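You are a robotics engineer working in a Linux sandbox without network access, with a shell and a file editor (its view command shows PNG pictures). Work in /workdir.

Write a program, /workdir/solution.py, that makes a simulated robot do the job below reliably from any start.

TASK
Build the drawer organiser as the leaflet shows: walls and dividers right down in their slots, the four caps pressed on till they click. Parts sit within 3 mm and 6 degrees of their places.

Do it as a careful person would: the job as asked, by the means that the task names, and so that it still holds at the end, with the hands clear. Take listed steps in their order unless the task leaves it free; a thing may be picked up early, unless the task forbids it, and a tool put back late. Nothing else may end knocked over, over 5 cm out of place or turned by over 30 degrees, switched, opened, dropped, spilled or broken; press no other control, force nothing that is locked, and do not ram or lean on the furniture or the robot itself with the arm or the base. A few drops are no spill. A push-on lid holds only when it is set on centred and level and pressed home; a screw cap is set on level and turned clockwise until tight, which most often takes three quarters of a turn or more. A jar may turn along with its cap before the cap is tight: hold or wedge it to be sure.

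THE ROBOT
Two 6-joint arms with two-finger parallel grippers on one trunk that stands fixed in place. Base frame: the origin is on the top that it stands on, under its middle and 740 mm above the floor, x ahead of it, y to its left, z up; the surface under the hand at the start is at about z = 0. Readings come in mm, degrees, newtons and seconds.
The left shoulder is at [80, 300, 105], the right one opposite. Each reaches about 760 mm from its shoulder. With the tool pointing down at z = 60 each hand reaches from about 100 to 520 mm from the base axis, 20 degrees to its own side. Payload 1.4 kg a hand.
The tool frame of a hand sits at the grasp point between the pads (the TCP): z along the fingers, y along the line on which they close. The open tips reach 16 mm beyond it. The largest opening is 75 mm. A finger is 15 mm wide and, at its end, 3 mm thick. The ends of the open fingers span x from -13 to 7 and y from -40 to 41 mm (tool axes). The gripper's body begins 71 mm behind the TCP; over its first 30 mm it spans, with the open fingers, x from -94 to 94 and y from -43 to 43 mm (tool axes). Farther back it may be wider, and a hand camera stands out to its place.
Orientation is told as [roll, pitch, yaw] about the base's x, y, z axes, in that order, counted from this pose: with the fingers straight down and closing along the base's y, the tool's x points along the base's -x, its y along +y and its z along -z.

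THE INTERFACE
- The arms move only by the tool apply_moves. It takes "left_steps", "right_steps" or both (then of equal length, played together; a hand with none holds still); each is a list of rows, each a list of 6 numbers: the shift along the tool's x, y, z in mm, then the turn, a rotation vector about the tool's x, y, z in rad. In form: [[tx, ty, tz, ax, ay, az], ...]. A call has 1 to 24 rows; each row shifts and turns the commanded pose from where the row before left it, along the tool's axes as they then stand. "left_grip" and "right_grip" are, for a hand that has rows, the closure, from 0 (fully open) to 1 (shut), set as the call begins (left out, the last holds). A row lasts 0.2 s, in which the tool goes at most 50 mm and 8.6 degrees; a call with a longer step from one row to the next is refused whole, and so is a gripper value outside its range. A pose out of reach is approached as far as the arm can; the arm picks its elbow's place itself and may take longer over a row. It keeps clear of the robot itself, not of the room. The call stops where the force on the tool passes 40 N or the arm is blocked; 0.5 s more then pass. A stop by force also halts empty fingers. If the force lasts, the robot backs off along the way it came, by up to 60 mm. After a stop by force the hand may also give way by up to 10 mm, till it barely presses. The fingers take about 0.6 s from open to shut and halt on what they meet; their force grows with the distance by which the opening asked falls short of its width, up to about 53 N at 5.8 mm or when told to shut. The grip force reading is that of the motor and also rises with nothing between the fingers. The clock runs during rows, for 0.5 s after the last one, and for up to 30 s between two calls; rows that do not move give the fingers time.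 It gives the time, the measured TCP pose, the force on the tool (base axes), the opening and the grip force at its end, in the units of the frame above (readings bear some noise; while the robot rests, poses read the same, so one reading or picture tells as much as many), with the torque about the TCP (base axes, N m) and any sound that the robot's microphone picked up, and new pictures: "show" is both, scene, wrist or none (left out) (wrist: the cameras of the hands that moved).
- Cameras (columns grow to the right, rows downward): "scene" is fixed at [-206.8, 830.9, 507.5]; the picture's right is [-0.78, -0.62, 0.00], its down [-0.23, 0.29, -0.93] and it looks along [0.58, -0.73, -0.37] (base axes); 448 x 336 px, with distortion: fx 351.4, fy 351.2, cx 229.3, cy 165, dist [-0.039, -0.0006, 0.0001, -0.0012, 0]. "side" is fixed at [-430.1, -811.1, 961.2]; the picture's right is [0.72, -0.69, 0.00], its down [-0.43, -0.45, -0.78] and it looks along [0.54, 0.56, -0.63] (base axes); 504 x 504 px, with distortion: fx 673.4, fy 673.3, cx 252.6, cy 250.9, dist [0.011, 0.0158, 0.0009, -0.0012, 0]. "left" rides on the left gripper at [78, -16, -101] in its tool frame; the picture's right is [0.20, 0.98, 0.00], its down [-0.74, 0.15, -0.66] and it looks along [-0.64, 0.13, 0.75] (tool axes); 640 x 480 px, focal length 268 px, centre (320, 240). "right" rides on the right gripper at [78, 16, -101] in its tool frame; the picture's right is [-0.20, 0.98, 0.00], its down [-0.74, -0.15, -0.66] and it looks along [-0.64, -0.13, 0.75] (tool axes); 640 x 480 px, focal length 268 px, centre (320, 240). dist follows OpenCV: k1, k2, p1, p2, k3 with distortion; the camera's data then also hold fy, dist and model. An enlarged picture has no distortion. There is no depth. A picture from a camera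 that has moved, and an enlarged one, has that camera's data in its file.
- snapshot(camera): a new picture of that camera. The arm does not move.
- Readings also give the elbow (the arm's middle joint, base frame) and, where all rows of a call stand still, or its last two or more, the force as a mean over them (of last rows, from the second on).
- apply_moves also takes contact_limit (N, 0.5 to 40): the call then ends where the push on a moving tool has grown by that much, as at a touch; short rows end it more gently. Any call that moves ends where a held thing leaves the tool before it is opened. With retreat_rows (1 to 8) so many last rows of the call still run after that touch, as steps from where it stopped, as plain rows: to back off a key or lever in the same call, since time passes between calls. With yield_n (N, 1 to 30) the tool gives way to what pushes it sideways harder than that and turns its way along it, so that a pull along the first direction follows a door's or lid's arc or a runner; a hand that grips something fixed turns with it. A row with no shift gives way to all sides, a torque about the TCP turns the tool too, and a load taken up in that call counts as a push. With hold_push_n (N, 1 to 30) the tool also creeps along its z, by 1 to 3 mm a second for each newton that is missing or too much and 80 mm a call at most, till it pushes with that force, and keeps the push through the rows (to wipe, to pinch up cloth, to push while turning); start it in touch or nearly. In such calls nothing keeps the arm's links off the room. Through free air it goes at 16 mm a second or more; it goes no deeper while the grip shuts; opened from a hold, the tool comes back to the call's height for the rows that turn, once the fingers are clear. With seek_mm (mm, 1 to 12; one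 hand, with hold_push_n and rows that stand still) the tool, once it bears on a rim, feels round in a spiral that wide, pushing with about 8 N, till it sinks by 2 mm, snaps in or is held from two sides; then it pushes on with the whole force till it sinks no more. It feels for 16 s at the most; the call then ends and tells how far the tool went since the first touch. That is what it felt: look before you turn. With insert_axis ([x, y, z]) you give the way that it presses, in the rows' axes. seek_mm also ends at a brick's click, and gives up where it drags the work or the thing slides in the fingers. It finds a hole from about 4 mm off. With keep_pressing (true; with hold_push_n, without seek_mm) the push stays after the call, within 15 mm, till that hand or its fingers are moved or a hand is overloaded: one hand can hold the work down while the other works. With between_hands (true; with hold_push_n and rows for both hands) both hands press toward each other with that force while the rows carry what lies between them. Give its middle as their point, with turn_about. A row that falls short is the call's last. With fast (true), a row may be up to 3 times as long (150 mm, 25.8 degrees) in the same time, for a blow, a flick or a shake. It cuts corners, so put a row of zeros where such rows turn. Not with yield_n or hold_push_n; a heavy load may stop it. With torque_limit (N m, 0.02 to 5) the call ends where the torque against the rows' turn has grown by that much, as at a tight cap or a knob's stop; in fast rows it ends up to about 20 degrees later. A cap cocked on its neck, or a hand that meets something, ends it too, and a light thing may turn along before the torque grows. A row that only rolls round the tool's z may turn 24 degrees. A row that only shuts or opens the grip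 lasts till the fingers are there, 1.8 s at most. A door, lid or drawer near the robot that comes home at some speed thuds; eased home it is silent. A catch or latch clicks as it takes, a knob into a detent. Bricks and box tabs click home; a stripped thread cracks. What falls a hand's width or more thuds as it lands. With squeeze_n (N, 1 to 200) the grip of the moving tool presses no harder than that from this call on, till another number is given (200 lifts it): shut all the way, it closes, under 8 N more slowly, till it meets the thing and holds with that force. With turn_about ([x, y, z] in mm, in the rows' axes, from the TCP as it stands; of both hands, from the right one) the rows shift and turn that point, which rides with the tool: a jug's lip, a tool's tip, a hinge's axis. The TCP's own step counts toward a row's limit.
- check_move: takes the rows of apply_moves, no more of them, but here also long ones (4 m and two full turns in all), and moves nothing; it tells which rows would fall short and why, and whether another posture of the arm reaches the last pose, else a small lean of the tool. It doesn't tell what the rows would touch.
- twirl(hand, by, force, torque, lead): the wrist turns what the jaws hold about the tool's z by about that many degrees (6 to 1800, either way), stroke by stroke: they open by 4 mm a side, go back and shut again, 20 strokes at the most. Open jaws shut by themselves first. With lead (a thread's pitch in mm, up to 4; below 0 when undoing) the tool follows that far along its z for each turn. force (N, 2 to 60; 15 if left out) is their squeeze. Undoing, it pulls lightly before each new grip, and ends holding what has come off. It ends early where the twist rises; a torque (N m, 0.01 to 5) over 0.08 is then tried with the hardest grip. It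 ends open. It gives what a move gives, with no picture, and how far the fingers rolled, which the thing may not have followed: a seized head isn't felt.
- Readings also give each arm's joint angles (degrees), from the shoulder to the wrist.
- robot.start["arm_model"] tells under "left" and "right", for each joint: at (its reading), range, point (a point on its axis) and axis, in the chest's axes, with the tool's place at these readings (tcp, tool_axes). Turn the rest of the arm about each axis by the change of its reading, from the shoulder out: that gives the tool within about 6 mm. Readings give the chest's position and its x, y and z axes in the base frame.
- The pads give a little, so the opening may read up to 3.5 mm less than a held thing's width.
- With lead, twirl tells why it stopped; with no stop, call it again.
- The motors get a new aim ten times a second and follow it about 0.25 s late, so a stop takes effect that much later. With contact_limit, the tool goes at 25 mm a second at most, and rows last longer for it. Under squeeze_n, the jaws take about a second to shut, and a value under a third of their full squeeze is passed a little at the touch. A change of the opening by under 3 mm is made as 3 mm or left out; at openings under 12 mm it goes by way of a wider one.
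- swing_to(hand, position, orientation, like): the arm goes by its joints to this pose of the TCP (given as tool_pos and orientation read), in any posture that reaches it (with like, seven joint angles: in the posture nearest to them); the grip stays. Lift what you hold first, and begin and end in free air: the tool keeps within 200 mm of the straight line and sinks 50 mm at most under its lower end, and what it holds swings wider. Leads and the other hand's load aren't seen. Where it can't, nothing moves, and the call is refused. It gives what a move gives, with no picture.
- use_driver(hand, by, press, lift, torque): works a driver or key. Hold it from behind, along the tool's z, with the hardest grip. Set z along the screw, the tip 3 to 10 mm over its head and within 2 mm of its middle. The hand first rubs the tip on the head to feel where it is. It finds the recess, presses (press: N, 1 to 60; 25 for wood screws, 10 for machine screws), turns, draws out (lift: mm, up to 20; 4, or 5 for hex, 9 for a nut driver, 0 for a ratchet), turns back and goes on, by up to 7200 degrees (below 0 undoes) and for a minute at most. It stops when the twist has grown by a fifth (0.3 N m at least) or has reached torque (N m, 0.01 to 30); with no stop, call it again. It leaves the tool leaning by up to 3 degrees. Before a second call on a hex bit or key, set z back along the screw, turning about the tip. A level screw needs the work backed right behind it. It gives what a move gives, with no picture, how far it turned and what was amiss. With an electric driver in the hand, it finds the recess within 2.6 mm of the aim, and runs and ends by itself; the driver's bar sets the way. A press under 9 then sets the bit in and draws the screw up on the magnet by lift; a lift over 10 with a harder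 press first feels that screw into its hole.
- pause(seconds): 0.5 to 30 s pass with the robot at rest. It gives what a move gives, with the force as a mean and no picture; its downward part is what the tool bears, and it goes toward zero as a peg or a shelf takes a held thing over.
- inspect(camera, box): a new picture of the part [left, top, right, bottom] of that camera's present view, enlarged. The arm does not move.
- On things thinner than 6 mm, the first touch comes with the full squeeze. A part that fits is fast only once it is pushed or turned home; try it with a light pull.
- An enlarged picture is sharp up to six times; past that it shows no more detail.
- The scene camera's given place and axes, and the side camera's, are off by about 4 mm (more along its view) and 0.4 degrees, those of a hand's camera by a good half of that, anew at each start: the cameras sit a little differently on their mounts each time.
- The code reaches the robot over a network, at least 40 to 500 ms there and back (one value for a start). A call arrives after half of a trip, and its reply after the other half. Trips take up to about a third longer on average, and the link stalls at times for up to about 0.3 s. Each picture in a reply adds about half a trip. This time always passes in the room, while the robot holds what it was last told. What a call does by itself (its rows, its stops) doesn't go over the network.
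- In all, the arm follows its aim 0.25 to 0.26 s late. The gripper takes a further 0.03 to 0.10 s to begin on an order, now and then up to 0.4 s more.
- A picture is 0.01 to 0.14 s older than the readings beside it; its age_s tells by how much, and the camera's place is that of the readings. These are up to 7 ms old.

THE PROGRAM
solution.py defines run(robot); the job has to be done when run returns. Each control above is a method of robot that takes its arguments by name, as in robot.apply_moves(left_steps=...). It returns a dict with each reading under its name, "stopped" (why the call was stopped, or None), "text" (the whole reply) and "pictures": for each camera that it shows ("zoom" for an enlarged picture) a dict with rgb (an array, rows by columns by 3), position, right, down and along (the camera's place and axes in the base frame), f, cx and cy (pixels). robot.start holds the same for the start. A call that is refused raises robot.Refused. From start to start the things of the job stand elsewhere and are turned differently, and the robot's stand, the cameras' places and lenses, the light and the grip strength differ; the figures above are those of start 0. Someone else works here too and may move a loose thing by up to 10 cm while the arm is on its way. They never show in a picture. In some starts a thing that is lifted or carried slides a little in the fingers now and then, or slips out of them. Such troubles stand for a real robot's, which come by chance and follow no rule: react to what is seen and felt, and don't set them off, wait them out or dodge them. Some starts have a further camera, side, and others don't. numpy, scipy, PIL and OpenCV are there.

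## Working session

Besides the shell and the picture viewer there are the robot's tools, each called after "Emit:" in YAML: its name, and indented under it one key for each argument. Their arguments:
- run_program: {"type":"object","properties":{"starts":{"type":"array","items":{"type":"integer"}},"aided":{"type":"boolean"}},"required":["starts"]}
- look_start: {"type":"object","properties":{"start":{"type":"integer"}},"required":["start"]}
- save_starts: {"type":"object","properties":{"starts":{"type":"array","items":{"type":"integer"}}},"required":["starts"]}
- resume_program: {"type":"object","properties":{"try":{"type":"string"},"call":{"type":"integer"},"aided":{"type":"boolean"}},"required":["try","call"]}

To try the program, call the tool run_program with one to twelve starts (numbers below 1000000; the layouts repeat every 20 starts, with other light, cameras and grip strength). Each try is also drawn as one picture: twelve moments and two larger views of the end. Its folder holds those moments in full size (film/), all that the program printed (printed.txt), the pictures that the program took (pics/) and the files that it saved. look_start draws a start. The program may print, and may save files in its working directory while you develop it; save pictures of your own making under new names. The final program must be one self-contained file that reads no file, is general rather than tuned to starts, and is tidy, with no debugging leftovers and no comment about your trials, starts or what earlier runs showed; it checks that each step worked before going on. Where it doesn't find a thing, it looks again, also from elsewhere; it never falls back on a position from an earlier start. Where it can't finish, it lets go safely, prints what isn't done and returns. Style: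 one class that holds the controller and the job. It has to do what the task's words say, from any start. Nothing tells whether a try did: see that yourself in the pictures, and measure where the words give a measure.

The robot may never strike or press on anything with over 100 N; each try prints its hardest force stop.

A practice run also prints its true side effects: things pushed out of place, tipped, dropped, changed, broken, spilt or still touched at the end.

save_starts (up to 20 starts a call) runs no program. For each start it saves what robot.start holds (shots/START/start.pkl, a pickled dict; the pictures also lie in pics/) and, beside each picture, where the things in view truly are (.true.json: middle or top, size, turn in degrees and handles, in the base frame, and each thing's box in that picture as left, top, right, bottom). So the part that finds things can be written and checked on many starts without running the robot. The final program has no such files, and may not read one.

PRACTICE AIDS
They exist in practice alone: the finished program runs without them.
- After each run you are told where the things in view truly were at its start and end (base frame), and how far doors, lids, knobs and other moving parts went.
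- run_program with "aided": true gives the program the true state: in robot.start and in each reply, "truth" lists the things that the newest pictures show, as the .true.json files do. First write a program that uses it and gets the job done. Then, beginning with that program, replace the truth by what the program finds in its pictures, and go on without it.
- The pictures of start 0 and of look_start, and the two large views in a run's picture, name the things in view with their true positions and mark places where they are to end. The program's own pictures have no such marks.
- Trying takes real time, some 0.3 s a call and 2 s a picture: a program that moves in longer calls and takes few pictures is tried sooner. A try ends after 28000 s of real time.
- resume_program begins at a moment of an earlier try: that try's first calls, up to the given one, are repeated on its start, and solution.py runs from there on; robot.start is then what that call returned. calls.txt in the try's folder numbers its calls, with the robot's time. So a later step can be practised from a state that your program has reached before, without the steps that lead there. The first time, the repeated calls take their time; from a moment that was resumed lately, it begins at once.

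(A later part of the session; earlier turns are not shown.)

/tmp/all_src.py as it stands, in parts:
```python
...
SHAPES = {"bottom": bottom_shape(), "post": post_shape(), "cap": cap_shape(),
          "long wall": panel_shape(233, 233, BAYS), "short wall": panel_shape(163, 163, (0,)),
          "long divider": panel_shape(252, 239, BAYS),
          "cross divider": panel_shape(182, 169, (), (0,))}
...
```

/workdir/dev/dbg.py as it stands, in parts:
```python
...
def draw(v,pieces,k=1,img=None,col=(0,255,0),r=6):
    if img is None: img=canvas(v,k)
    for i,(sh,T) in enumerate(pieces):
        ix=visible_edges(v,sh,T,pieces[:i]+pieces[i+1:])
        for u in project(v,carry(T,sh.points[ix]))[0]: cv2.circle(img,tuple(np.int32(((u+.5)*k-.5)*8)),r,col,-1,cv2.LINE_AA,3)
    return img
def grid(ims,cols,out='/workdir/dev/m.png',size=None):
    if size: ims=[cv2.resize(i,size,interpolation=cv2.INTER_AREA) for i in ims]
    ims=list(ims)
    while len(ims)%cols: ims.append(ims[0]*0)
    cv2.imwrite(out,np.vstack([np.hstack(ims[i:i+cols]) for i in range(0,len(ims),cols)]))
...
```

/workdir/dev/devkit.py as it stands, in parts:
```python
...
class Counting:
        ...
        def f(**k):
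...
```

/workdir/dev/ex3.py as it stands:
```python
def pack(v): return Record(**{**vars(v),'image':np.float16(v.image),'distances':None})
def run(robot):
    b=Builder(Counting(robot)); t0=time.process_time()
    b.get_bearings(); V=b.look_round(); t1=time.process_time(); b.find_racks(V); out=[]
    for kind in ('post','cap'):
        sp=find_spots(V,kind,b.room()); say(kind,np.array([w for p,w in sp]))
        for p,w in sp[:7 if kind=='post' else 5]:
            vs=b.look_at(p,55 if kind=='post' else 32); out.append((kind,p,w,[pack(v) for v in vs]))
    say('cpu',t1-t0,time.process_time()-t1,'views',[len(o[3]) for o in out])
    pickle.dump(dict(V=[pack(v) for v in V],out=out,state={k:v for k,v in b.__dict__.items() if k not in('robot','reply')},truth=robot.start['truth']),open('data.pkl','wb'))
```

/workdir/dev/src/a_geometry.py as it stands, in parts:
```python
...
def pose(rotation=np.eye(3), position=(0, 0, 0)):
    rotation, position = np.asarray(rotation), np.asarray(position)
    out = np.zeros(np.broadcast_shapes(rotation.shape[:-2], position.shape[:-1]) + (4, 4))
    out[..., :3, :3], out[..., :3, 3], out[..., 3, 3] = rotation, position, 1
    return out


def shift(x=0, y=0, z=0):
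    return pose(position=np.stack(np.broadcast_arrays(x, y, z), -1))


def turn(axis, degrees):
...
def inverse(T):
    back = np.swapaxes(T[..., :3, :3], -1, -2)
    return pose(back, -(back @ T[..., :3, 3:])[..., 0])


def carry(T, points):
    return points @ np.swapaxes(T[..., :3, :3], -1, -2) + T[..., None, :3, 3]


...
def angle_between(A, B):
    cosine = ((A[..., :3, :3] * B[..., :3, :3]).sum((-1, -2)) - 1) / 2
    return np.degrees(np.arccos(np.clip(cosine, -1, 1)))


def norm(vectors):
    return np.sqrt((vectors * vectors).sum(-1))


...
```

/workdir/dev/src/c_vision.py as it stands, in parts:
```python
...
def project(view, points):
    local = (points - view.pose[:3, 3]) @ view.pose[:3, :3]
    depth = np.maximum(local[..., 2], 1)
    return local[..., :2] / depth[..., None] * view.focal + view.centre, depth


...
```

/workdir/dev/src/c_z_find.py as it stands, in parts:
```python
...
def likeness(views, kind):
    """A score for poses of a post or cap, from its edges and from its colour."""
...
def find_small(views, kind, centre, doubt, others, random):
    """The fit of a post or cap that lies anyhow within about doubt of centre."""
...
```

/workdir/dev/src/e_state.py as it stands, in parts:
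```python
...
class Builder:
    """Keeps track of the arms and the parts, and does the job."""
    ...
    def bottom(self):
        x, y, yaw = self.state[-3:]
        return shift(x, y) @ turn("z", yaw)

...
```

Emit:
run_program:
  starts: [100,101,102,103,104,105,106,107,108,109]
  aided: true

```text
start 100: the program ran to its end; ended at 242 s after 102 calls; force stops 0; side effects: none; picture: runs/028_start100/film.png
truly, at the start (base frame, mm): organiser bottom middle [310.0, -68.0, 6.0], turned -1.0 degrees; corner post middle [377.0, 328.0, 41.0], turned -166.0 degrees; corner post middle [435.0, 96.0, 32.0], turned 102.0 degrees; corner post middle [405.0, 224.0, 41.0], turned -90.0 degrees; corner post middle [375.0, 130.0, 41.0], turned -27.0 degrees; long organiser wall middle [248.0, 255.0, 37.0], turned -90.0 degrees; short organiser wall middle [353.0, -248.0, 37.0], turned -11.0 degrees; long organiser wall middle [294.0, 255.0, 37.0], turned -90.0 degrees; short organiser wall middle [344.0, -295.0, 37.0], turned -11.0 degrees; long divider middle [340.0, 255.0, 37.0], turned -90.0 degrees; cross divider middle [335.0, -342.0, 37.0], turned -11.0 degrees; cross divider middle [326.0, -389.0, 37.0], turned -11.0 degrees; cross divider middle [317.0, -436.0, 37.0], turned -11.0 degrees; post cap middle [438.0, 359.0, 18.0], turned 39.0 degrees; post cap middle [470.0, 286.0, 19.0], turned -90.0 degrees; post cap middle [470.0, 224.0, 19.0], turned -90.0 degrees
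truly, at the end (base frame, mm): organiser bottom middle [310.0, -68.0, 6.0], turned -1.0 degrees; corner post middle [377.0, 328.0, 41.0], turned -166.0 degrees; corner post middle [435.0, 96.0, 32.0], turned 102.0 degrees; corner post middle [405.0, 224.0, 41.0], turned -90.0 degrees; corner post middle [375.0, 130.0, 41.0], turned -27.0 degrees; long organiser wall middle [248.0, 255.0, 37.0], turned -90.0 degrees; short organiser wall middle [353.0, -248.0, 37.0], turned -11.0 degrees; long organiser wall middle [294.0, 255.0, 37.0], turned -90.0 degrees; short organiser wall middle [344.0, -295.0, 37.0], turned -11.0 degrees; long divider middle [340.0, 255.0, 37.0], turned -90.0 degrees; cross divider middle [335.0, -342.0, 37.0], turned -11.0 degrees; cross divider middle [326.0, -389.0, 37.0], turned -11.0 degrees; cross divider middle [317.0, -436.0, 37.0], turned -11.0 degrees; post cap middle [438.0, 359.0, 18.0], turned 39.0 degrees; post cap middle [470.0, 286.0, 19.0], turned -90.0 degrees; post cap middle [470.0, 224.0, 19.0], turned -90.0 degrees
    rack 0.5931994 [272.3 259.9  -1.7]
    rack 0.6178751 [ 317.  -337.2   -0.8]
    post [16.1 14.5 11.9  9.5  9.4  7.1  5.9  1.2  1.   0.7  0.6  0.6]
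    cap [14.6 14.  11.7  8.6  0.6  0.2]
    cpu 2.87 12.30 views [2, 2, 2, 2, 2, 2, 2, 2, 2, 2, 2, 2]

start 101: the program ran to its end; ended at 272 s after 103 calls; force stops 0; side effects: none; picture: runs/028_start101/film.png
truly, at the start (base frame, mm): organiser bottom middle [351.0, 23.0, 6.0], turned -177.0 degrees; corner post middle [405.0, 448.0, 41.0], turned -90.0 degrees; corner post middle [390.0, 201.0, 32.0], turned -43.0 degrees; corner post middle [405.0, 324.0, 41.0], turned -90.0 degrees; corner post middle [405.0, 262.0, 41.0], turned -90.0 degrees; long organiser wall middle [248.0, 355.0, 37.0], turned -90.0 degrees; short organiser wall middle [335.0, -160.0, 37.0], turned 0.0 degrees; long organiser wall middle [294.0, 355.0, 37.0], turned -90.0 degrees; short organiser wall middle [335.0, -208.0, 37.0], turned 0.0 degrees; long divider middle [340.0, 355.0, 37.0], turned -90.0 degrees; cross divider middle [335.0, -256.0, 37.0], turned 0.0 degrees; cross divider middle [334.0, -304.0, 37.0], turned 0.0 degrees; cross divider middle [334.0, -352.0, 37.0], turned 0.0 degrees; post cap middle [496.0, 455.0, 18.0], turned -170.0 degrees; post cap middle [431.0, 376.0, 18.0], turned 86.0 degrees; post cap middle [470.0, 324.0, 19.0], turned -90.0 degrees
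truly, at the end (base frame, mm): organiser bottom middle [351.0, 23.0, 6.0], turned -177.0 degrees; corner post middle [405.0, 448.0, 41.0], turned -90.0 degrees; corner post middle [390.0, 201.0, 32.0], turned -43.0 degrees; corner post middle [405.0, 324.0, 41.0], turned -90.0 degrees; corner post middle [405.0, 262.0, 41.0], turned -90.0 degrees; long organiser wall middle [248.0, 355.0, 37.0], turned -90.0 degrees; short organiser wall middle [335.0, -160.0, 37.0], turned 0.0 degrees; long organiser wall middle [294.0, 355.0, 37.0], turned -90.0 degrees; short organiser wall middle [335.0, -208.0, 37.0], turned 0.0 degrees; long divider middle [340.0, 355.0, 37.0], turned -90.0 degrees; cross divider middle [335.0, -256.0, 37.0], turned 0.0 degrees; cross divider middle [334.0, -304.0, 37.0], turned 0.0 degrees; cross divider middle [334.0, -352.0, 37.0], turned 0.0 degrees; post cap middle [496.0, 455.0, 18.0], turned -170.0 degrees; post cap middle [431.0, 376.0, 18.0], turned 86.0 degrees; post cap middle [470.0, 324.0, 19.0], turned -90.0 degrees
    rack 0.7145573 [288.4 358.3  -0.2]
    rack 0.5996319 [ 332.2 -252.5    0.5]
    post [19.1  8.1  8.   7.6  5.6  2.1  0.9  0.9  0.8  0.6  0.6  0.4]
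    cap [19.3 18.9 15.9 11.4  1.3  1.   0.6  0.4  0.2  0.1]
    cpu 2.87 12.09 views [2, 2, 2, 2, 2, 2, 2, 2, 2, 2, 2, 2]

start 102: the program ran to its end; ended at 264 s after 102 calls; force stops 0; side effects: none; picture: runs/028_start102/film.png
truly, at the start (base frame, mm): organiser bottom middle [325.0, 47.0, 6.0], turned 91.0 degrees; corner post middle [405.0, 448.0, 41.0], turned -90.0 degrees; corner post middle [470.0, 234.0, 41.0], turned -148.0 degrees; corner post middle [369.0, 308.0, 38.0], turned -5.0 degrees; corner post middle [384.0, 166.0, 24.0], turned 30.0 degrees; long organiser wall middle [248.0, 355.0, 37.0], turned -90.0 degrees; short organiser wall middle [283.0, -167.0, 37.0], turned 4.0 degrees; long organiser wall middle [294.0, 355.0, 37.0], turned -90.0 degrees; short organiser wall middle [286.0, -214.0, 37.0], turned 4.0 degrees; long divider middle [338.0, 355.0, 37.0], turned -90.0 degrees; cross divider middle [289.0, -262.0, 37.0], turned 4.0 degrees; cross divider middle [293.0, -310.0, 37.0], turned 4.0 degrees; cross divider middle [296.0, -358.0, 37.0], turned 4.0 degrees; post cap middle [470.0, 448.0, 19.0], turned -90.0 degrees; post cap middle [446.0, 361.0, 17.0], turned 33.0 degrees; post cap middle [494.0, 306.0, 17.0], turned 55.0 degrees
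truly, at the end (base frame, mm): organiser bottom middle [325.0, 47.0, 6.0], turned 91.0 degrees; corner post middle [405.0, 448.0, 41.0], turned -90.0 degrees; corner post middle [470.0, 234.0, 41.0], turned -148.0 degrees; corner post middle [369.0, 308.0, 38.0], turned -5.0 degrees; corner post middle [384.0, 166.0, 24.0], turned 30.0 degrees; long organiser wall middle [248.0, 355.0, 37.0], turned -90.0 degrees; short organiser wall middle [283.0, -167.0, 37.0], turned 4.0 degrees; long organiser wall middle [294.0, 355.0, 37.0], turned -90.0 degrees; short organiser wall middle [286.0, -214.0, 37.0], turned 4.0 degrees; long divider middle [338.0, 355.0, 37.0], turned -90.0 degrees; cross divider middle [289.0, -262.0, 37.0], turned 4.0 degrees; cross divider middle [293.0, -310.0, 37.0], turned 4.0 degrees; cross divider middle [296.0, -358.0, 37.0], turned 4.0 degrees; post cap middle [470.0, 448.0, 19.0], turned -90.0 degrees; post cap middle [446.0, 361.0, 17.0], turned 33.0 degrees; post cap middle [494.0, 306.0, 17.0], turned 55.0 degrees
    rack 0.2755611 [ 310.1 -308.4   -0.7]
    rack 0.6861061 [ 286.4 -263.9    0.2]
    post [18.5 14.7 11.7 10.9  9.2  8.7  7.6  4.9  3.1  1.6  1.3  1. ]
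    cap [19.3 15.8 14.1 11.8 11.3  9.5  5.6  5.4  1.7  0.5  0.4  0.3]
    cpu 2.88 11.93 views [2, 2, 2, 2, 2, 2, 2, 2, 2, 2, 2, 2]

start 103: the program ran to its end; ended at 290 s after 110 calls; force stops 0; side effects: none; picture: runs/028_start103/film.png
truly, at the start (base frame, mm): organiser bottom middle [360.0, -50.0, 6.0], turned -90.0 degrees; corner post middle [398.0, 350.0, 41.0], turned -93.0 degrees; corner post middle [524.0, 85.0, 32.0], turned -73.0 degrees; corner post middle [392.0, 226.0, 41.0], turned -93.0 degrees; corner post middle [389.0, 164.0, 41.0], turned -93.0 degrees; long organiser wall middle [237.0, 265.0, 37.0], turned -93.0 degrees; short organiser wall middle [322.0, -244.0, 37.0], turned -7.0 degrees; long organiser wall middle [283.0, 263.0, 37.0], turned -93.0 degrees; short organiser wall middle [316.0, -292.0, 37.0], turned -7.0 degrees; long divider middle [329.0, 260.0, 37.0], turned -93.0 degrees; cross divider middle [310.0, -339.0, 37.0], turned -7.0 degrees; cross divider middle [304.0, -387.0, 37.0], turned -7.0 degrees; cross divider middle [298.0, -435.0, 37.0], turned -7.0 degrees; post cap middle [463.0, 347.0, 19.0], turned -93.0 degrees; post cap middle [434.0, 277.0, 18.0], turned -80.0 degrees; post cap middle [481.0, 227.0, 17.0], turned 2.0 degrees
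truly, at the end (base frame, mm): organiser bottom middle [360.0, -50.0, 6.0], turned -90.0 degrees; corner post middle [398.0, 350.0, 41.0], turned -93.0 degrees; corner post middle [524.0, 85.0, 32.0], turned -73.0 degrees; corner post middle [392.0, 226.0, 41.0], turned -93.0 degrees; corner post middle [389.0, 164.0, 41.0], turned -93.0 degrees; long organiser wall middle [237.0, 265.0, 37.0], turned -93.0 degrees; short organiser wall middle [322.0, -244.0, 37.0], turned -7.0 degrees; long organiser wall middle [283.0, 263.0, 37.0], turned -93.0 degrees; short organiser wall middle [316.0, -292.0, 37.0], turned -7.0 degrees; long divider middle [329.0, 260.0, 37.0], turned -93.0 degrees; cross divider middle [310.0, -339.0, 37.0], turned -7.0 degrees; cross divider middle [304.0, -387.0, 37.0], turned -7.0 degrees; cross divider middle [298.0, -435.0, 37.0], turned -7.0 degrees; post cap middle [463.0, 347.0, 19.0], turned -93.0 degrees; post cap middle [434.0, 277.0, 18.0], turned -80.0 degrees; post cap middle [481.0, 227.0, 17.0], turned 2.0 degrees
    rack 0.69149876 [280.5 263.4  -0.1]
    rack 0.7150057 [ 305.4 -341.6    0.3]
    post [14.1  9.3  8.8  6.6  6.   1.2  1.1  1.   0.4  0.4  0.4  0.3]
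    cap [14.9 14.4  5.9  2.8  0.4  0.3]
    cpu 2.87 12.03 views [2, 2, 2, 2, 2, 2, 2, 2, 2, 2, 2, 2]

start 104: the program ran to its end; ended at 256 s after 102 calls; force stops 0; side effects: none; picture: runs/028_start104/film.png
truly, at the start (base frame, mm): organiser bottom middle [371.0, -158.0, 6.0], turned -1.0 degrees; corner post middle [355.0, 248.0, 41.0], turned -90.0 degrees; corner post middle [355.0, 186.0, 41.0], turned -90.0 degrees; corner post middle [393.0, 7.0, 18.0], turned 29.0 degrees; corner post middle [319.0, 56.0, 37.0], turned 90.0 degrees; long organiser wall middle [198.0, 155.0, 37.0], turned -90.0 degrees; short organiser wall middle [239.0, -365.0, 37.0], turned 5.0 degrees; long organiser wall middle [244.0, 155.0, 37.0], turned -90.0 degrees; short organiser wall middle [243.0, -412.0, 37.0], turned 5.0 degrees; long divider middle [288.0, 155.0, 37.0], turned -90.0 degrees; cross divider middle [247.0, -460.0, 37.0], turned 5.0 degrees; cross divider middle [250.0, -508.0, 37.0], turned 5.0 degrees; cross divider middle [254.0, -556.0, 37.0], turned 5.0 degrees; post cap middle [451.0, 240.0, 18.0], turned 85.0 degrees; post cap middle [420.0, 186.0, 19.0], turned -90.0 degrees; post cap middle [383.0, 136.0, 18.0], turned 122.0 degrees
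truly, at the end (base frame, mm): organiser bottom middle [371.0, -158.0, 6.0], turned -1.0 degrees; corner post middle [355.0, 248.0, 41.0], turned -90.0 degrees; corner post middle [355.0, 186.0, 41.0], turned -90.0 degrees; corner post middle [393.0, 7.0, 18.0], turned 29.0 degrees; corner post middle [319.0, 56.0, 37.0], turned 90.0 degrees; long organiser wall middle [198.0, 155.0, 37.0], turned -90.0 degrees; short organiser wall middle [239.0, -365.0, 37.0], turned 5.0 degrees; long organiser wall middle [244.0, 155.0, 37.0], turned -90.0 degrees; short organiser wall middle [243.0, -412.0, 37.0], turned 5.0 degrees; long divider middle [288.0, 155.0, 37.0], turned -90.0 degrees; cross divider middle [247.0, -460.0, 37.0], turned 5.0 degrees; cross divider middle [250.0, -508.0, 37.0], turned 5.0 degrees; cross divider middle [254.0, -556.0, 37.0], turned 5.0 degrees; post cap middle [451.0, 240.0, 18.0], turned 85.0 degrees; post cap middle [420.0, 186.0, 19.0], turned -90.0 degrees; post cap middle [383.0, 136.0, 18.0], turned 122.0 degrees
    rack 0.6139472 [239.2 155.    0. ]
    rack 0.71456814 [ 232.4 -463.     0. ]
    post [23.3 17.2 13.1 12.6  6.9  6.8  6.4  2.1  1.7  1.4  1.2  1. ]
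    cap [21.  19.4 16.8 15.5]
    cpu 2.98 12.05 views [2, 2, 2, 2, 2, 2, 2, 2, 2, 2, 2]

start 105: the program ran to its end; ended at 267 s after 103 calls; force stops 0; side effects: none; picture: runs/028_start105/film.png
truly, at the start (base frame, mm): organiser bottom middle [393.0, 20.0, 6.0], turned -176.0 degrees; corner post middle [405.0, 448.0, 41.0], turned -90.0 degrees; corner post middle [405.0, 386.0, 41.0], turned -90.0 degrees; corner post middle [443.0, 232.0, 41.0], turned 159.0 degrees; corner post middle [438.0, 280.0, 41.0], turned -21.0 degrees; long organiser wall middle [248.0, 355.0, 37.0], turned -90.0 degrees; short organiser wall middle [341.0, -155.0, 37.0], turned 4.0 degrees; long organiser wall middle [294.0, 355.0, 37.0], turned -90.0 degrees; short organiser wall middle [344.0, -203.0, 37.0], turned 4.0 degrees; long divider middle [340.0, 355.0, 37.0], turned -90.0 degrees; cross divider middle [347.0, -251.0, 37.0], turned 4.0 degrees; cross divider middle [351.0, -298.0, 37.0], turned 4.0 degrees; cross divider middle [354.0, -346.0, 37.0], turned 4.0 degrees; post cap middle [470.0, 448.0, 19.0], turned -90.0 degrees; post cap middle [501.0, 386.0, 18.0], turned 59.0 degrees; post cap middle [527.0, 277.0, 15.0], turned 97.0 degrees
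truly, at the end (base frame, mm): organiser bottom middle [393.0, 20.0, 6.0], turned -176.0 degrees; corner post middle [405.0, 448.0, 41.0], turned -90.0 degrees; corner post middle [405.0, 386.0, 41.0], turned -90.0 degrees; corner post middle [443.0, 232.0, 41.0], turned 159.0 degrees; corner post middle [438.0, 280.0, 41.0], turned -21.0 degrees; long organiser wall middle [248.0, 355.0, 37.0], turned -90.0 degrees; short organiser wall middle [341.0, -155.0, 37.0], turned 4.0 degrees; long organiser wall middle [294.0, 355.0, 37.0], turned -90.0 degrees; short organiser wall middle [344.0, -203.0, 37.0], turned 4.0 degrees; long divider middle [340.0, 355.0, 37.0], turned -90.0 degrees; cross divider middle [347.0, -251.0, 37.0], turned 4.0 degrees; cross divider middle [351.0, -298.0, 37.0], turned 4.0 degrees; cross divider middle [354.0, -346.0, 37.0], turned 4.0 degrees; post cap middle [470.0, 448.0, 19.0], turned -90.0 degrees; post cap middle [501.0, 386.0, 18.0], turned 59.0 degrees; post cap middle [527.0, 277.0, 15.0], turned 97.0 degrees
    rack 0.71466047 [292.3 358.4  -0.4]
    rack 0.642146 [ 350.  -246.7    0.2]
    post [14.4 10.9  9.5  6.8  6.4  6.2  1.6  1.2  0.7  0.7  0.6  0.6]
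    cap [15.8 15.5 14.4  9.8  9.4  6.   4.5  4.5  1.1  1.1  0.6  0.4]
    cpu 2.96 12.03 views [2, 2, 2, 2, 2, 2, 2, 2, 2, 2, 2, 2]

start 106: the program ran to its end; ended at 302 s after 106 calls; force stops 0; side effects: none; picture: runs/028_start106/film.png
truly, at the start (base frame, mm): organiser bottom middle [355.0, -167.0, 6.0], turned 3.0 degrees; corner post middle [405.0, 248.0, 41.0], turned -90.0 degrees; corner post middle [405.0, 186.0, 41.0], turned -90.0 degrees; corner post middle [365.0, 93.0, 21.0], turned 18.0 degrees; corner post middle [455.0, -7.0, 12.0], turned 60.0 degrees; long organiser wall middle [248.0, 155.0, 37.0], turned -90.0 degrees; short organiser wall middle [282.0, -345.0, 37.0], turned 10.0 degrees; long organiser wall middle [294.0, 155.0, 37.0], turned -90.0 degrees; short organiser wall middle [290.0, -392.0, 37.0], turned 10.0 degrees; long divider middle [340.0, 155.0, 37.0], turned -90.0 degrees; cross divider middle [298.0, -440.0, 37.0], turned 10.0 degrees; cross divider middle [307.0, -487.0, 37.0], turned 10.0 degrees; cross divider middle [315.0, -534.0, 37.0], turned 10.0 degrees; post cap middle [470.0, 248.0, 19.0], turned -90.0 degrees; post cap middle [433.0, 146.0, 17.0], turned -8.0 degrees; post cap middle [470.0, 124.0, 19.0], turned -90.0 degrees
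truly, at the end (base frame, mm): organiser bottom middle [355.0, -167.0, 6.0], turned 3.0 degrees; corner post middle [405.0, 248.0, 41.0], turned -90.0 degrees; corner post middle [405.0, 186.0, 41.0], turned -90.0 degrees; corner post middle [365.0, 93.0, 21.0], turned 18.0 degrees; corner post middle [455.0, -7.0, 12.0], turned 60.0 degrees; long organiser wall middle [248.0, 155.0, 37.0], turned -90.0 degrees; short organiser wall middle [282.0, -345.0, 37.0], turned 10.0 degrees; long organiser wall middle [294.0, 155.0, 37.0], turned -90.0 degrees; short organiser wall middle [290.0, -392.0, 37.0], turned 10.0 degrees; long divider middle [340.0, 155.0, 37.0], turned -90.0 degrees; cross divider middle [298.0, -440.0, 37.0], turned 10.0 degrees; cross divider middle [307.0, -487.0, 37.0], turned 10.0 degrees; cross divider middle [315.0, -534.0, 37.0], turned 10.0 degrees; post cap middle [470.0, 248.0, 19.0], turned -90.0 degrees; post cap middle [433.0, 146.0, 17.0], turned -8.0 degrees; post cap middle [470.0, 124.0, 19.0], turned -90.0 degrees
    rack 0.666331 [300.3 155.9  -1.1]
    rack 0.65893704 [ 301.4 -442.6   -0.4]
    post [22.3 20.4 18.3 10.8  8.4  8.   6.2  3.1  2.   1.2  1.1  1. ]
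    cap [14.8 14.6 13.8 13.6]
    cpu 2.90 12.14 views [2, 2, 2, 2, 2, 2, 2, 2, 2, 2, 2]

start 107: the program ran to its end; ended at 255 s after 102 calls; force stops 0; side effects: none; picture: runs/028_start107/film.png
truly, at the start (base frame, mm): organiser bottom middle [440.0, 56.0, 6.0], turned 89.0 degrees; corner post middle [405.0, 448.0, 41.0], turned -90.0 degrees; corner post middle [405.0, 386.0, 41.0], turned -90.0 degrees; corner post middle [405.0, 324.0, 41.0], turned -90.0 degrees; corner post middle [405.0, 262.0, 41.0], turned -90.0 degrees; long organiser wall middle [248.0, 355.0, 37.0], turned -90.0 degrees; short organiser wall middle [333.0, -158.0, 37.0], turned 12.0 degrees; long organiser wall middle [294.0, 355.0, 37.0], turned -90.0 degrees; short organiser wall middle [343.0, -205.0, 37.0], turned 12.0 degrees; long divider middle [340.0, 355.0, 37.0], turned -90.0 degrees; cross divider middle [352.0, -252.0, 37.0], turned 12.0 degrees; cross divider middle [362.0, -299.0, 37.0], turned 12.0 degrees; cross divider middle [372.0, -346.0, 37.0], turned 12.0 degrees; post cap middle [451.0, 465.0, 18.0], turned 60.0 degrees; post cap middle [500.0, 370.0, 18.0], turned -62.0 degrees; post cap middle [470.0, 324.0, 19.0], turned -90.0 degrees
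truly, at the end (base frame, mm): organiser bottom middle [440.0, 56.0, 6.0], turned 89.0 degrees; corner post middle [405.0, 448.0, 41.0], turned -90.0 degrees; corner post middle [405.0, 386.0, 41.0], turned -90.0 degrees; corner post middle [405.0, 324.0, 41.0], turned -90.0 degrees; corner post middle [405.0, 262.0, 41.0], turned -90.0 degrees; long organiser wall middle [248.0, 355.0, 37.0], turned -90.0 degrees; short organiser wall middle [333.0, -158.0, 37.0], turned 12.0 degrees; long organiser wall middle [294.0, 355.0, 37.0], turned -90.0 degrees; short organiser wall middle [343.0, -205.0, 37.0], turned 12.0 degrees; long divider middle [340.0, 355.0, 37.0], turned -90.0 degrees; cross divider middle [352.0, -252.0, 37.0], turned 12.0 degrees; cross divider middle [362.0, -299.0, 37.0], turned 12.0 degrees; cross divider middle [372.0, -346.0, 37.0], turned 12.0 degrees; post cap middle [451.0, 465.0, 18.0], turned 60.0 degrees; post cap middle [500.0, 370.0, 18.0], turned -62.0 degrees; post cap middle [470.0, 324.0, 19.0], turned -90.0 degrees
    rack 0.69495 [286.1 352.7   0. ]
    rack 0.5662865 [ 341.4 -255.4   -0.9]
    post [6.3 6.  5.7 4.9 1.8 1.8 1.4 0.8 0.6 0.6 0.5 0.5]
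    cap [17.9 17.9 11.7  9.   7.3  4.9  4.8  3.1  1.8  1.2  0.6  0.4]
    cpu 3.18 11.84 views [2, 2, 2, 2, 2, 2, 2, 2, 2, 2, 2, 2]

start 108: the program ran to its end; ended at 271 s after 105 calls; force stops 0; side effects: none; picture: runs/028_start108/film.png
truly, at the start (base frame, mm): organiser bottom middle [374.0, -148.0, 6.0], turned -172.0 degrees; corner post middle [405.0, 298.0, 41.0], turned -90.0 degrees; corner post middle [535.0, 49.0, 32.0], turned 177.0 degrees; corner post middle [372.0, 183.0, 41.0], turned 11.0 degrees; corner post middle [377.0, 127.0, 41.0], turned 93.0 degrees; long organiser wall middle [248.0, 205.0, 37.0], turned -90.0 degrees; short organiser wall middle [294.0, -315.0, 37.0], turned -4.0 degrees; long organiser wall middle [294.0, 205.0, 37.0], turned -90.0 degrees; short organiser wall middle [291.0, -363.0, 37.0], turned -4.0 degrees; long divider middle [340.0, 205.0, 37.0], turned -90.0 degrees; cross divider middle [288.0, -410.0, 37.0], turned -4.0 degrees; cross divider middle [285.0, -458.0, 37.0], turned -4.0 degrees; cross divider middle [282.0, -506.0, 37.0], turned -4.0 degrees; post cap middle [502.0, 299.0, 18.0], turned 73.0 degrees; post cap middle [431.0, 241.0, 17.0], turned 69.0 degrees; post cap middle [470.0, 174.0, 19.0], turned -90.0 degrees
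truly, at the end (base frame, mm): organiser bottom middle [374.0, -148.0, 6.0], turned -172.0 degrees; corner post middle [405.0, 298.0, 41.0], turned -90.0 degrees; corner post middle [535.0, 49.0, 32.0], turned 177.0 degrees; corner post middle [367.0, 144.0, 21.0], turned -14.0 degrees; corner post middle [379.0, 79.0, 21.0], turned -41.0 degrees; long organiser wall middle [248.0, 205.0, 37.0], turned -90.0 degrees; short organiser wall middle [294.0, -315.0, 37.0], turned -4.0 degrees; long organiser wall middle [294.0, 205.0, 37.0], turned -90.0 degrees; short organiser wall middle [291.0, -363.0, 37.0], turned -4.0 degrees; long divider middle [339.0, 205.0, 37.0], turned -90.0 degrees; cross divider middle [288.0, -410.0, 37.0], turned -4.0 degrees; cross divider middle [285.0, -458.0, 37.0], turned -4.0 degrees; cross divider middle [282.0, -506.0, 37.0], turned -4.0 degrees; post cap middle [502.0, 299.0, 18.0], turned 73.0 degrees; post cap middle [431.0, 241.0, 17.0], turned 69.0 degrees; post cap middle [470.0, 174.0, 19.0], turned -90.0 degrees
    rack 0.5894856 [295.5 206.4  -0.8]
    rack 0.7252323 [ 292.  -412.    -0.4]
    post [17.4 13.4 12.6  9.7  5.4  5.2  2.   1.3  0.8  0.8  0.7  0.7]
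    cap [16.9 13.4 13.   6.6  0.3  0.2  0.2]
    cpu 2.89 11.92 views [2, 2, 2, 2, 2, 2, 2, 2, 2, 2, 2, 2]

start 109: the program ran to its end; ended at 239 s after 98 calls; force stops 0; side effects: none; picture: runs/028_start109/film.png
truly, at the start (base frame, mm): organiser bottom middle [325.0, -61.0, 6.0], turned -92.0 degrees; corner post middle [372.0, 363.0, 41.0], turned 8.0 degrees; corner post middle [405.0, 286.0, 41.0], turned -90.0 degrees; corner post middle [405.0, 224.0, 41.0], turned -90.0 degrees; corner post middle [462.0, 67.0, 12.0], turned 39.0 degrees; long organiser wall middle [248.0, 255.0, 37.0], turned -90.0 degrees; short organiser wall middle [338.0, -267.0, 37.0], turned -6.0 degrees; long organiser wall middle [294.0, 255.0, 37.0], turned -90.0 degrees; short organiser wall middle [332.0, -315.0, 37.0], turned -6.0 degrees; long divider middle [340.0, 255.0, 37.0], turned -90.0 degrees; cross divider middle [327.0, -363.0, 37.0], turned -6.0 degrees; cross divider middle [322.0, -411.0, 37.0], turned -6.0 degrees; cross divider middle [317.0, -458.0, 37.0], turned -6.0 degrees; post cap middle [470.0, 348.0, 19.0], turned -90.0 degrees; post cap middle [470.0, 286.0, 19.0], turned -90.0 degrees; post cap middle [470.0, 224.0, 19.0], turned -90.0 degrees
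truly, at the end (base frame, mm): organiser bottom middle [325.0, -61.0, 6.0], turned -92.0 degrees; corner post middle [372.0, 363.0, 41.0], turned 8.0 degrees; corner post middle [405.0, 286.0, 41.0], turned -90.0 degrees; corner post middle [405.0, 224.0, 41.0], turned -90.0 degrees; corner post middle [462.0, 67.0, 12.0], turned 39.0 degrees; long organiser wall middle [248.0, 255.0, 37.0], turned -90.0 degrees; short organiser wall middle [338.0, -267.0, 37.0], turned -6.0 degrees; long organiser wall middle [294.0, 255.0, 37.0], turned -90.0 degrees; short organiser wall middle [332.0, -315.0, 37.0], turned -6.0 degrees; long divider middle [340.0, 255.0, 37.0], turned -90.0 degrees; cross divider middle [327.0, -363.0, 37.0], turned -6.0 degrees; cross divider middle [322.0, -411.0, 37.0], turned -6.0 degrees; cross divider middle [317.0, -458.0, 37.0], turned -6.0 degrees; post cap middle [470.0, 348.0, 19.0], turned -90.0 degrees; post cap middle [470.0, 286.0, 19.0], turned -90.0 degrees; post cap middle [470.0, 224.0, 19.0], turned -90.0 degrees
    rack 0.66138446 [283.  260.7  -0.4]
    rack 0.6040971 [ 330.6 -359.7   -1.8]
    post [20.7 13.1 10.2  9.5  7.5  7.2  6.4  5.3  1.1  0.9  0.8  0.7]
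    cap [18.  16.2 14.  13.7]
    cpu 2.94 11.80 views [2, 2, 2, 2, 2, 2, 2, 2, 2, 2, 2]
```

```bash
cd /workdir/runs/028_start108; grep apply_moves log.txt | awk '{print $1,$3,$5,$7,$8,$9}' | awk '{gsub(/[\[\],]/,""); if ($6<150) print}' | head -30; ls; ls pics | head -3; cat calls.txt | head -5
```

```text
52 left 23 494.9 38.0 109.6
54 left 24 487.9 47.0 120.8
55 left 2 487.9 47.0 120.9
57 left 14 386.0 169.7 111.0
59 left 24 383.4 145.3 95.0
60 left 8 387.2 123.6 105.9
62 left 7 381.0 196.6 111.8
64 left 15 355.5 140.1 112.9
66 left 13 518.7 14.2 138.9
68 left 14 552.3 56.0 143.9
70 left 14 407.9 268.9 108.0
72 left 24 416.2 307.4 105.1
73 left 4 421.2 311.5 107.5
75 left 11 355.6 182.7 109.4
77 left 13 395.7 238.9 105.4
80 right 22 285.5 -278.4 112.6
82 right 18 348.4 -218.3 115.3
85 left 17 491.4 302.5 113.7
87 left 16 520.3 234.8 116.3
89 left 13 480.6 129.9 109.7
91 left 17 492.6 220.6 106.8
93 left 10 446.3 253.0 116.3
95 left 19 375.5 212.9 119.3
97 left 12 445.8 56.9 111.0
99 left 24 519.4 39.5 115.2
100 left 1 519.4 39.5 115.3
102 left 7 527.9 83.0 112.7
104 left 20 488.8 82.3 109.6
calls.txt
data.pkl
film
film.png
log.txt
pics
printed.txt
solution.py
000_left.json
000_left.png
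000_right.json
1 4.3 s apply_moves
2 9.2 s apply_moves
3 9.5 s snapshot
4 12.9 s apply_moves
5 13.1 s snapshot
```

View /workdir/runs/028_start108/film.png

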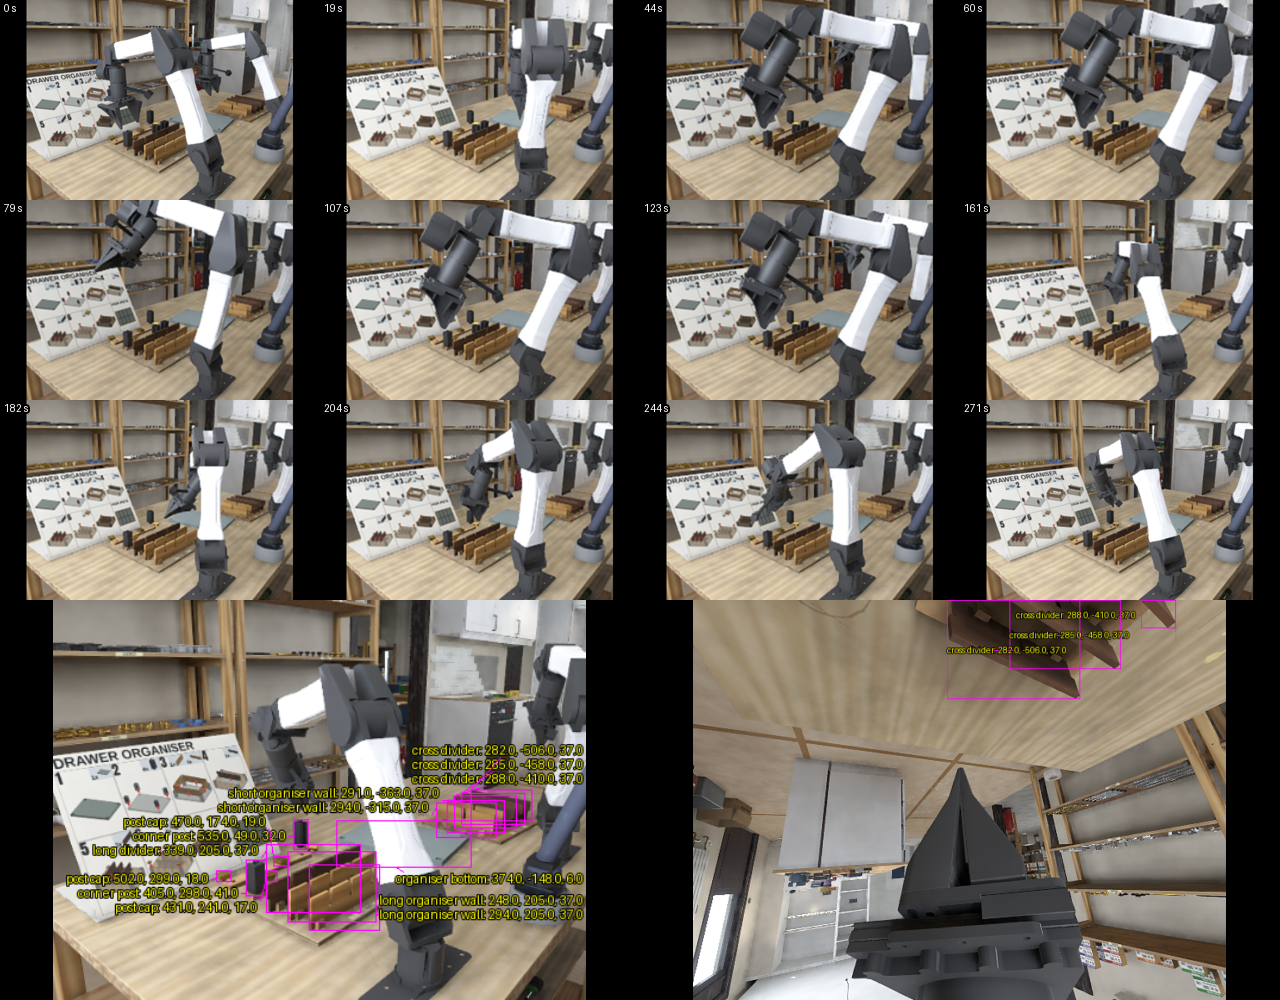

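```bash
cd /workdir/dev; export OMP_NUM_THREADS=1 OPENBLAS_NUM_THREADS=1
cat > d4.py <<'E'
from dbg import *
import sys
KIND={'long organiser wall':'long wall','short organiser wall':'short wall','corner post':'post','post cap':'cap','organiser bottom':'bottom'}
def load(s):
    d=pickle.load(open(glob.glob(f'/workdir/runs/02[89]_start{s}/data.pkl')[0],'rb'))
    for v in d['V']+[v for o in d['out'] for v in o[3]]: v.image=np.float32(v.image)
    b=Builder.__new__(Builder); b.__dict__.update(d['state']); d['b']=b
    tr=[(KIND.get(t['name'],t['name']),t) for t in d['truth']]
    t=[t for k,t in tr if k=='bottom'][0]; B=shift(*t['centre'][:2])@turn('z',t['yaw']); B=min((B,B@turn('z',180)),key=lambda T:angle_between(T,b.bottom())); G=b.bottom()@inverse(B)
    d['tr']=[(k,carry(G,np.array([t['centre']],float))[0],t) for k,t in tr]; d['dyaw']=np.degrees(np.arctan2(G[1,0],G[0,0]))
    return d
def known(b): return [(b.assembly,b.bottom())]+[f for f in b.fixtures if f[0].radius<260]+[(p.shape,p.pose) for p in b.parts]
def crop(v,sh,T,size=200,r=5):
    im=draw(v,[(sh,T)],r=r); c,z=project(v,carry(T,sh.middle[None])); R=int(sh.radius*1.15*v.focal/z[0])
    return cv2.resize(cv2.getRectSubPix(im,(2*R,2*R),tuple(map(float,c[0]))),(size,size),interpolation=cv2.INTER_AREA)
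if __name__=='__main__':
    ims=[]; kind=sys.argv[1]
    for s in map(int,sys.argv[2:]):
        d=load(s); b=d['b']; r=np.random.default_rng(0)
        for k,p,w,vs in d['out']:
            if k!=kind: continue
            t0=time.time(); f=find_small(vs,k,p,8 if k=='post' else 4,known(b),r); m=carry(f.pose,SHAPES[k].middle[None])[0]
            _,c,t=min([x for x in d['tr'] if x[0]==k],key=lambda x:norm(x[1]-m)); e=norm(c-m)
            print(s,'w %4.1f q %.2f n %3d like %.2f'%(w,f.quality,f.count,likeness(vs,k)(f.pose[None],1)[0]),'e %3.0f dz %4.1f'%(e,m[2]-c[2]),'tilt %3.0f/%3d'%(np.degrees(np.arccos(f.pose[2,2])),t['tilt']),'dyaw %4.0f'%((np.degrees(np.arctan2(f.pose[1,0],f.pose[0,0]))-d['dyaw']-t['yaw']+180)%360-180),'mg %.0f'%getattr(f,'margin',0),'t %.1f'%(time.time()-t0))
            if e<25: ims+=[crop(v,SHAPES[k],f.pose) for v in vs]
    grid(ims[:48],8)
E
python3 d4.py post 100 101 102 104 106
```

```text
100 w 16.1 q 0.84 n 479 like 0.50 e   2 dz -1.0 tilt   0/  0 dyaw   -0 mg 76 t 0.5
100 w 14.5 q 0.79 n 303 like 0.59 e   1 dz -0.1 tilt   1/  0 dyaw    0 mg 36 t 0.4
100 w 11.9 q 0.29 n 399 like 0.28 e  13 dz -11.4 tilt  11/  0 dyaw -128 mg 1 t 0.5
100 w  9.5 q 0.79 n 276 like 0.44 e   3 dz -2.1 tilt   1/  0 dyaw   -0 mg 23 t 0.4
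100 w  9.4 q 0.73 n 314 like 0.51 e   1 dz -0.4 tilt   1/  0 dyaw    0 mg 41 t 0.5
100 w  7.1 q 0.85 n 368 like 0.46 e   2 dz -0.3 tilt   1/  0 dyaw    0 mg 39 t 0.7
100 w  5.9 q 0.61 n 480 like 0.30 e  12 dz 11.6 tilt 180/  0 dyaw   90 mg 50 t 0.5
101 w 19.1 q 0.53 n 356 like 0.37 e   2 dz -0.2 tilt   0/  0 dyaw   -0 mg 10 t 0.5
101 w  8.1 q 0.62 n 243 like 0.49 e   1 dz  0.3 tilt   0/  0 dyaw   -0 mg 23 t 0.4
101 w  8.0 q 0.63 n 386 like 0.38 e   2 dz  1.7 tilt   0/  0 dyaw   -2 mg 38 t 0.5
101 w  7.6 q 0.75 n 362 like 0.48 e   2 dz  1.8 tilt   1/  0 dyaw   -0 mg 45 t 0.5
101 w  5.6 q 0.94 n 382 like 0.61 e   2 dz  2.2 tilt   0/  0 dyaw   -0 mg 68 t 0.5
101 w  2.1 q 0.39 n 378 like 0.26 e   3 dz -1.9 tilt   6/  0 dyaw  -86 mg 7 t 0.5
101 w  0.9 q 0.14 n 234 like 0.02 e 313 dz -23.0 tilt  22/  0 dyaw  -46 mg 8 t 0.5
102 w 18.5 q 0.53 n 343 like 0.39 e   5 dz -4.4 tilt  40/ 38 dyaw  -91 mg 24 t 0.5
102 w 14.7 q 0.37 n 344 like 0.48 e   4 dz -3.0 tilt 107/ 90 dyaw  -24 mg 1 t 0.5
102 w 11.7 q 0.80 n 344 like 0.59 e   2 dz  0.3 tilt   2/  2 dyaw    1 mg 45 t 0.5
102 w 10.9 q 0.86 n 457 like 0.54 e   1 dz -0.2 tilt  39/ 38 dyaw   -1 mg 79 t 0.5
102 w  9.2 q 0.74 n 558 like 0.62 e   2 dz  0.4 tilt  88/ 90 dyaw   91 mg 62 t 0.5
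102 w  8.7 q 0.83 n 372 like 0.55 e   2 dz  0.3 tilt   2/  2 dyaw    0 mg 24 t 0.4
102 w  7.6 q 0.83 n 499 like 0.65 e   1 dz  0.6 tilt  90/ 90 dyaw  178 mg 38 t 0.4
104 w 23.3 q 0.31 n 346 like 0.36 e   6 dz -2.8 tilt 126/100 dyaw   73 mg 12 t 0.5
104 w 17.2 q 0.64 n 315 like 0.53 e   3 dz  0.1 tilt  38/ 38 dyaw    1 mg 31 t 0.5
104 w 13.1 q 0.55 n 530 like 0.52 e   5 dz  3.7 tilt  99/100 dyaw    1 mg 6 t 0.5
104 w 12.6 q 0.73 n 318 like 0.56 e   3 dz  1.6 tilt  37/ 38 dyaw   -0 mg 35 t 0.5
104 w  6.9 q 0.75 n 284 like 0.47 e   4 dz  1.9 tilt   0/  0 dyaw    1 mg 37 t 0.5
104 w  6.8 q 0.78 n 338 like 0.49 e   3 dz  0.8 tilt   1/  0 dyaw    1 mg 42 t 0.6
104 w  6.4 q 0.37 n 395 like 0.37 e   4 dz  3.5 tilt  91/100 dyaw -180 mg 4 t 0.5
106 w 22.3 q 0.61 n 453 like 0.56 e   4 dz  3.5 tilt  90/ 90 dyaw  145 mg 11 t 0.5
106 w 20.4 q 0.51 n 277 like 0.47 e  17 dz -12.8 tilt  48/ 90 dyaw   15 mg 13 t 0.4
106 w 18.3 q 0.49 n 282 like 0.29 e   7 dz -4.5 tilt 136/ 90 dyaw   38 mg 10 t 0.5
106 w 10.8 q 0.43 n 261 like 0.30 e  15 dz 10.8 tilt  34/ 90 dyaw -113 mg 15 t 0.5
106 w  8.4 q 0.60 n 362 like 0.29 e   3 dz  2.7 tilt   2/  0 dyaw    1 mg 39 t 0.5
106 w  8.0 q 0.40 n 421 like 0.38 e   7 dz  2.6 tilt  81/ 90 dyaw  -54 mg 16 t 0.5
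106 w  6.2 q 0.55 n 267 like 0.50 e   1 dz -0.1 tilt   1/  0 dyaw    0 mg 28 t 0.4
```

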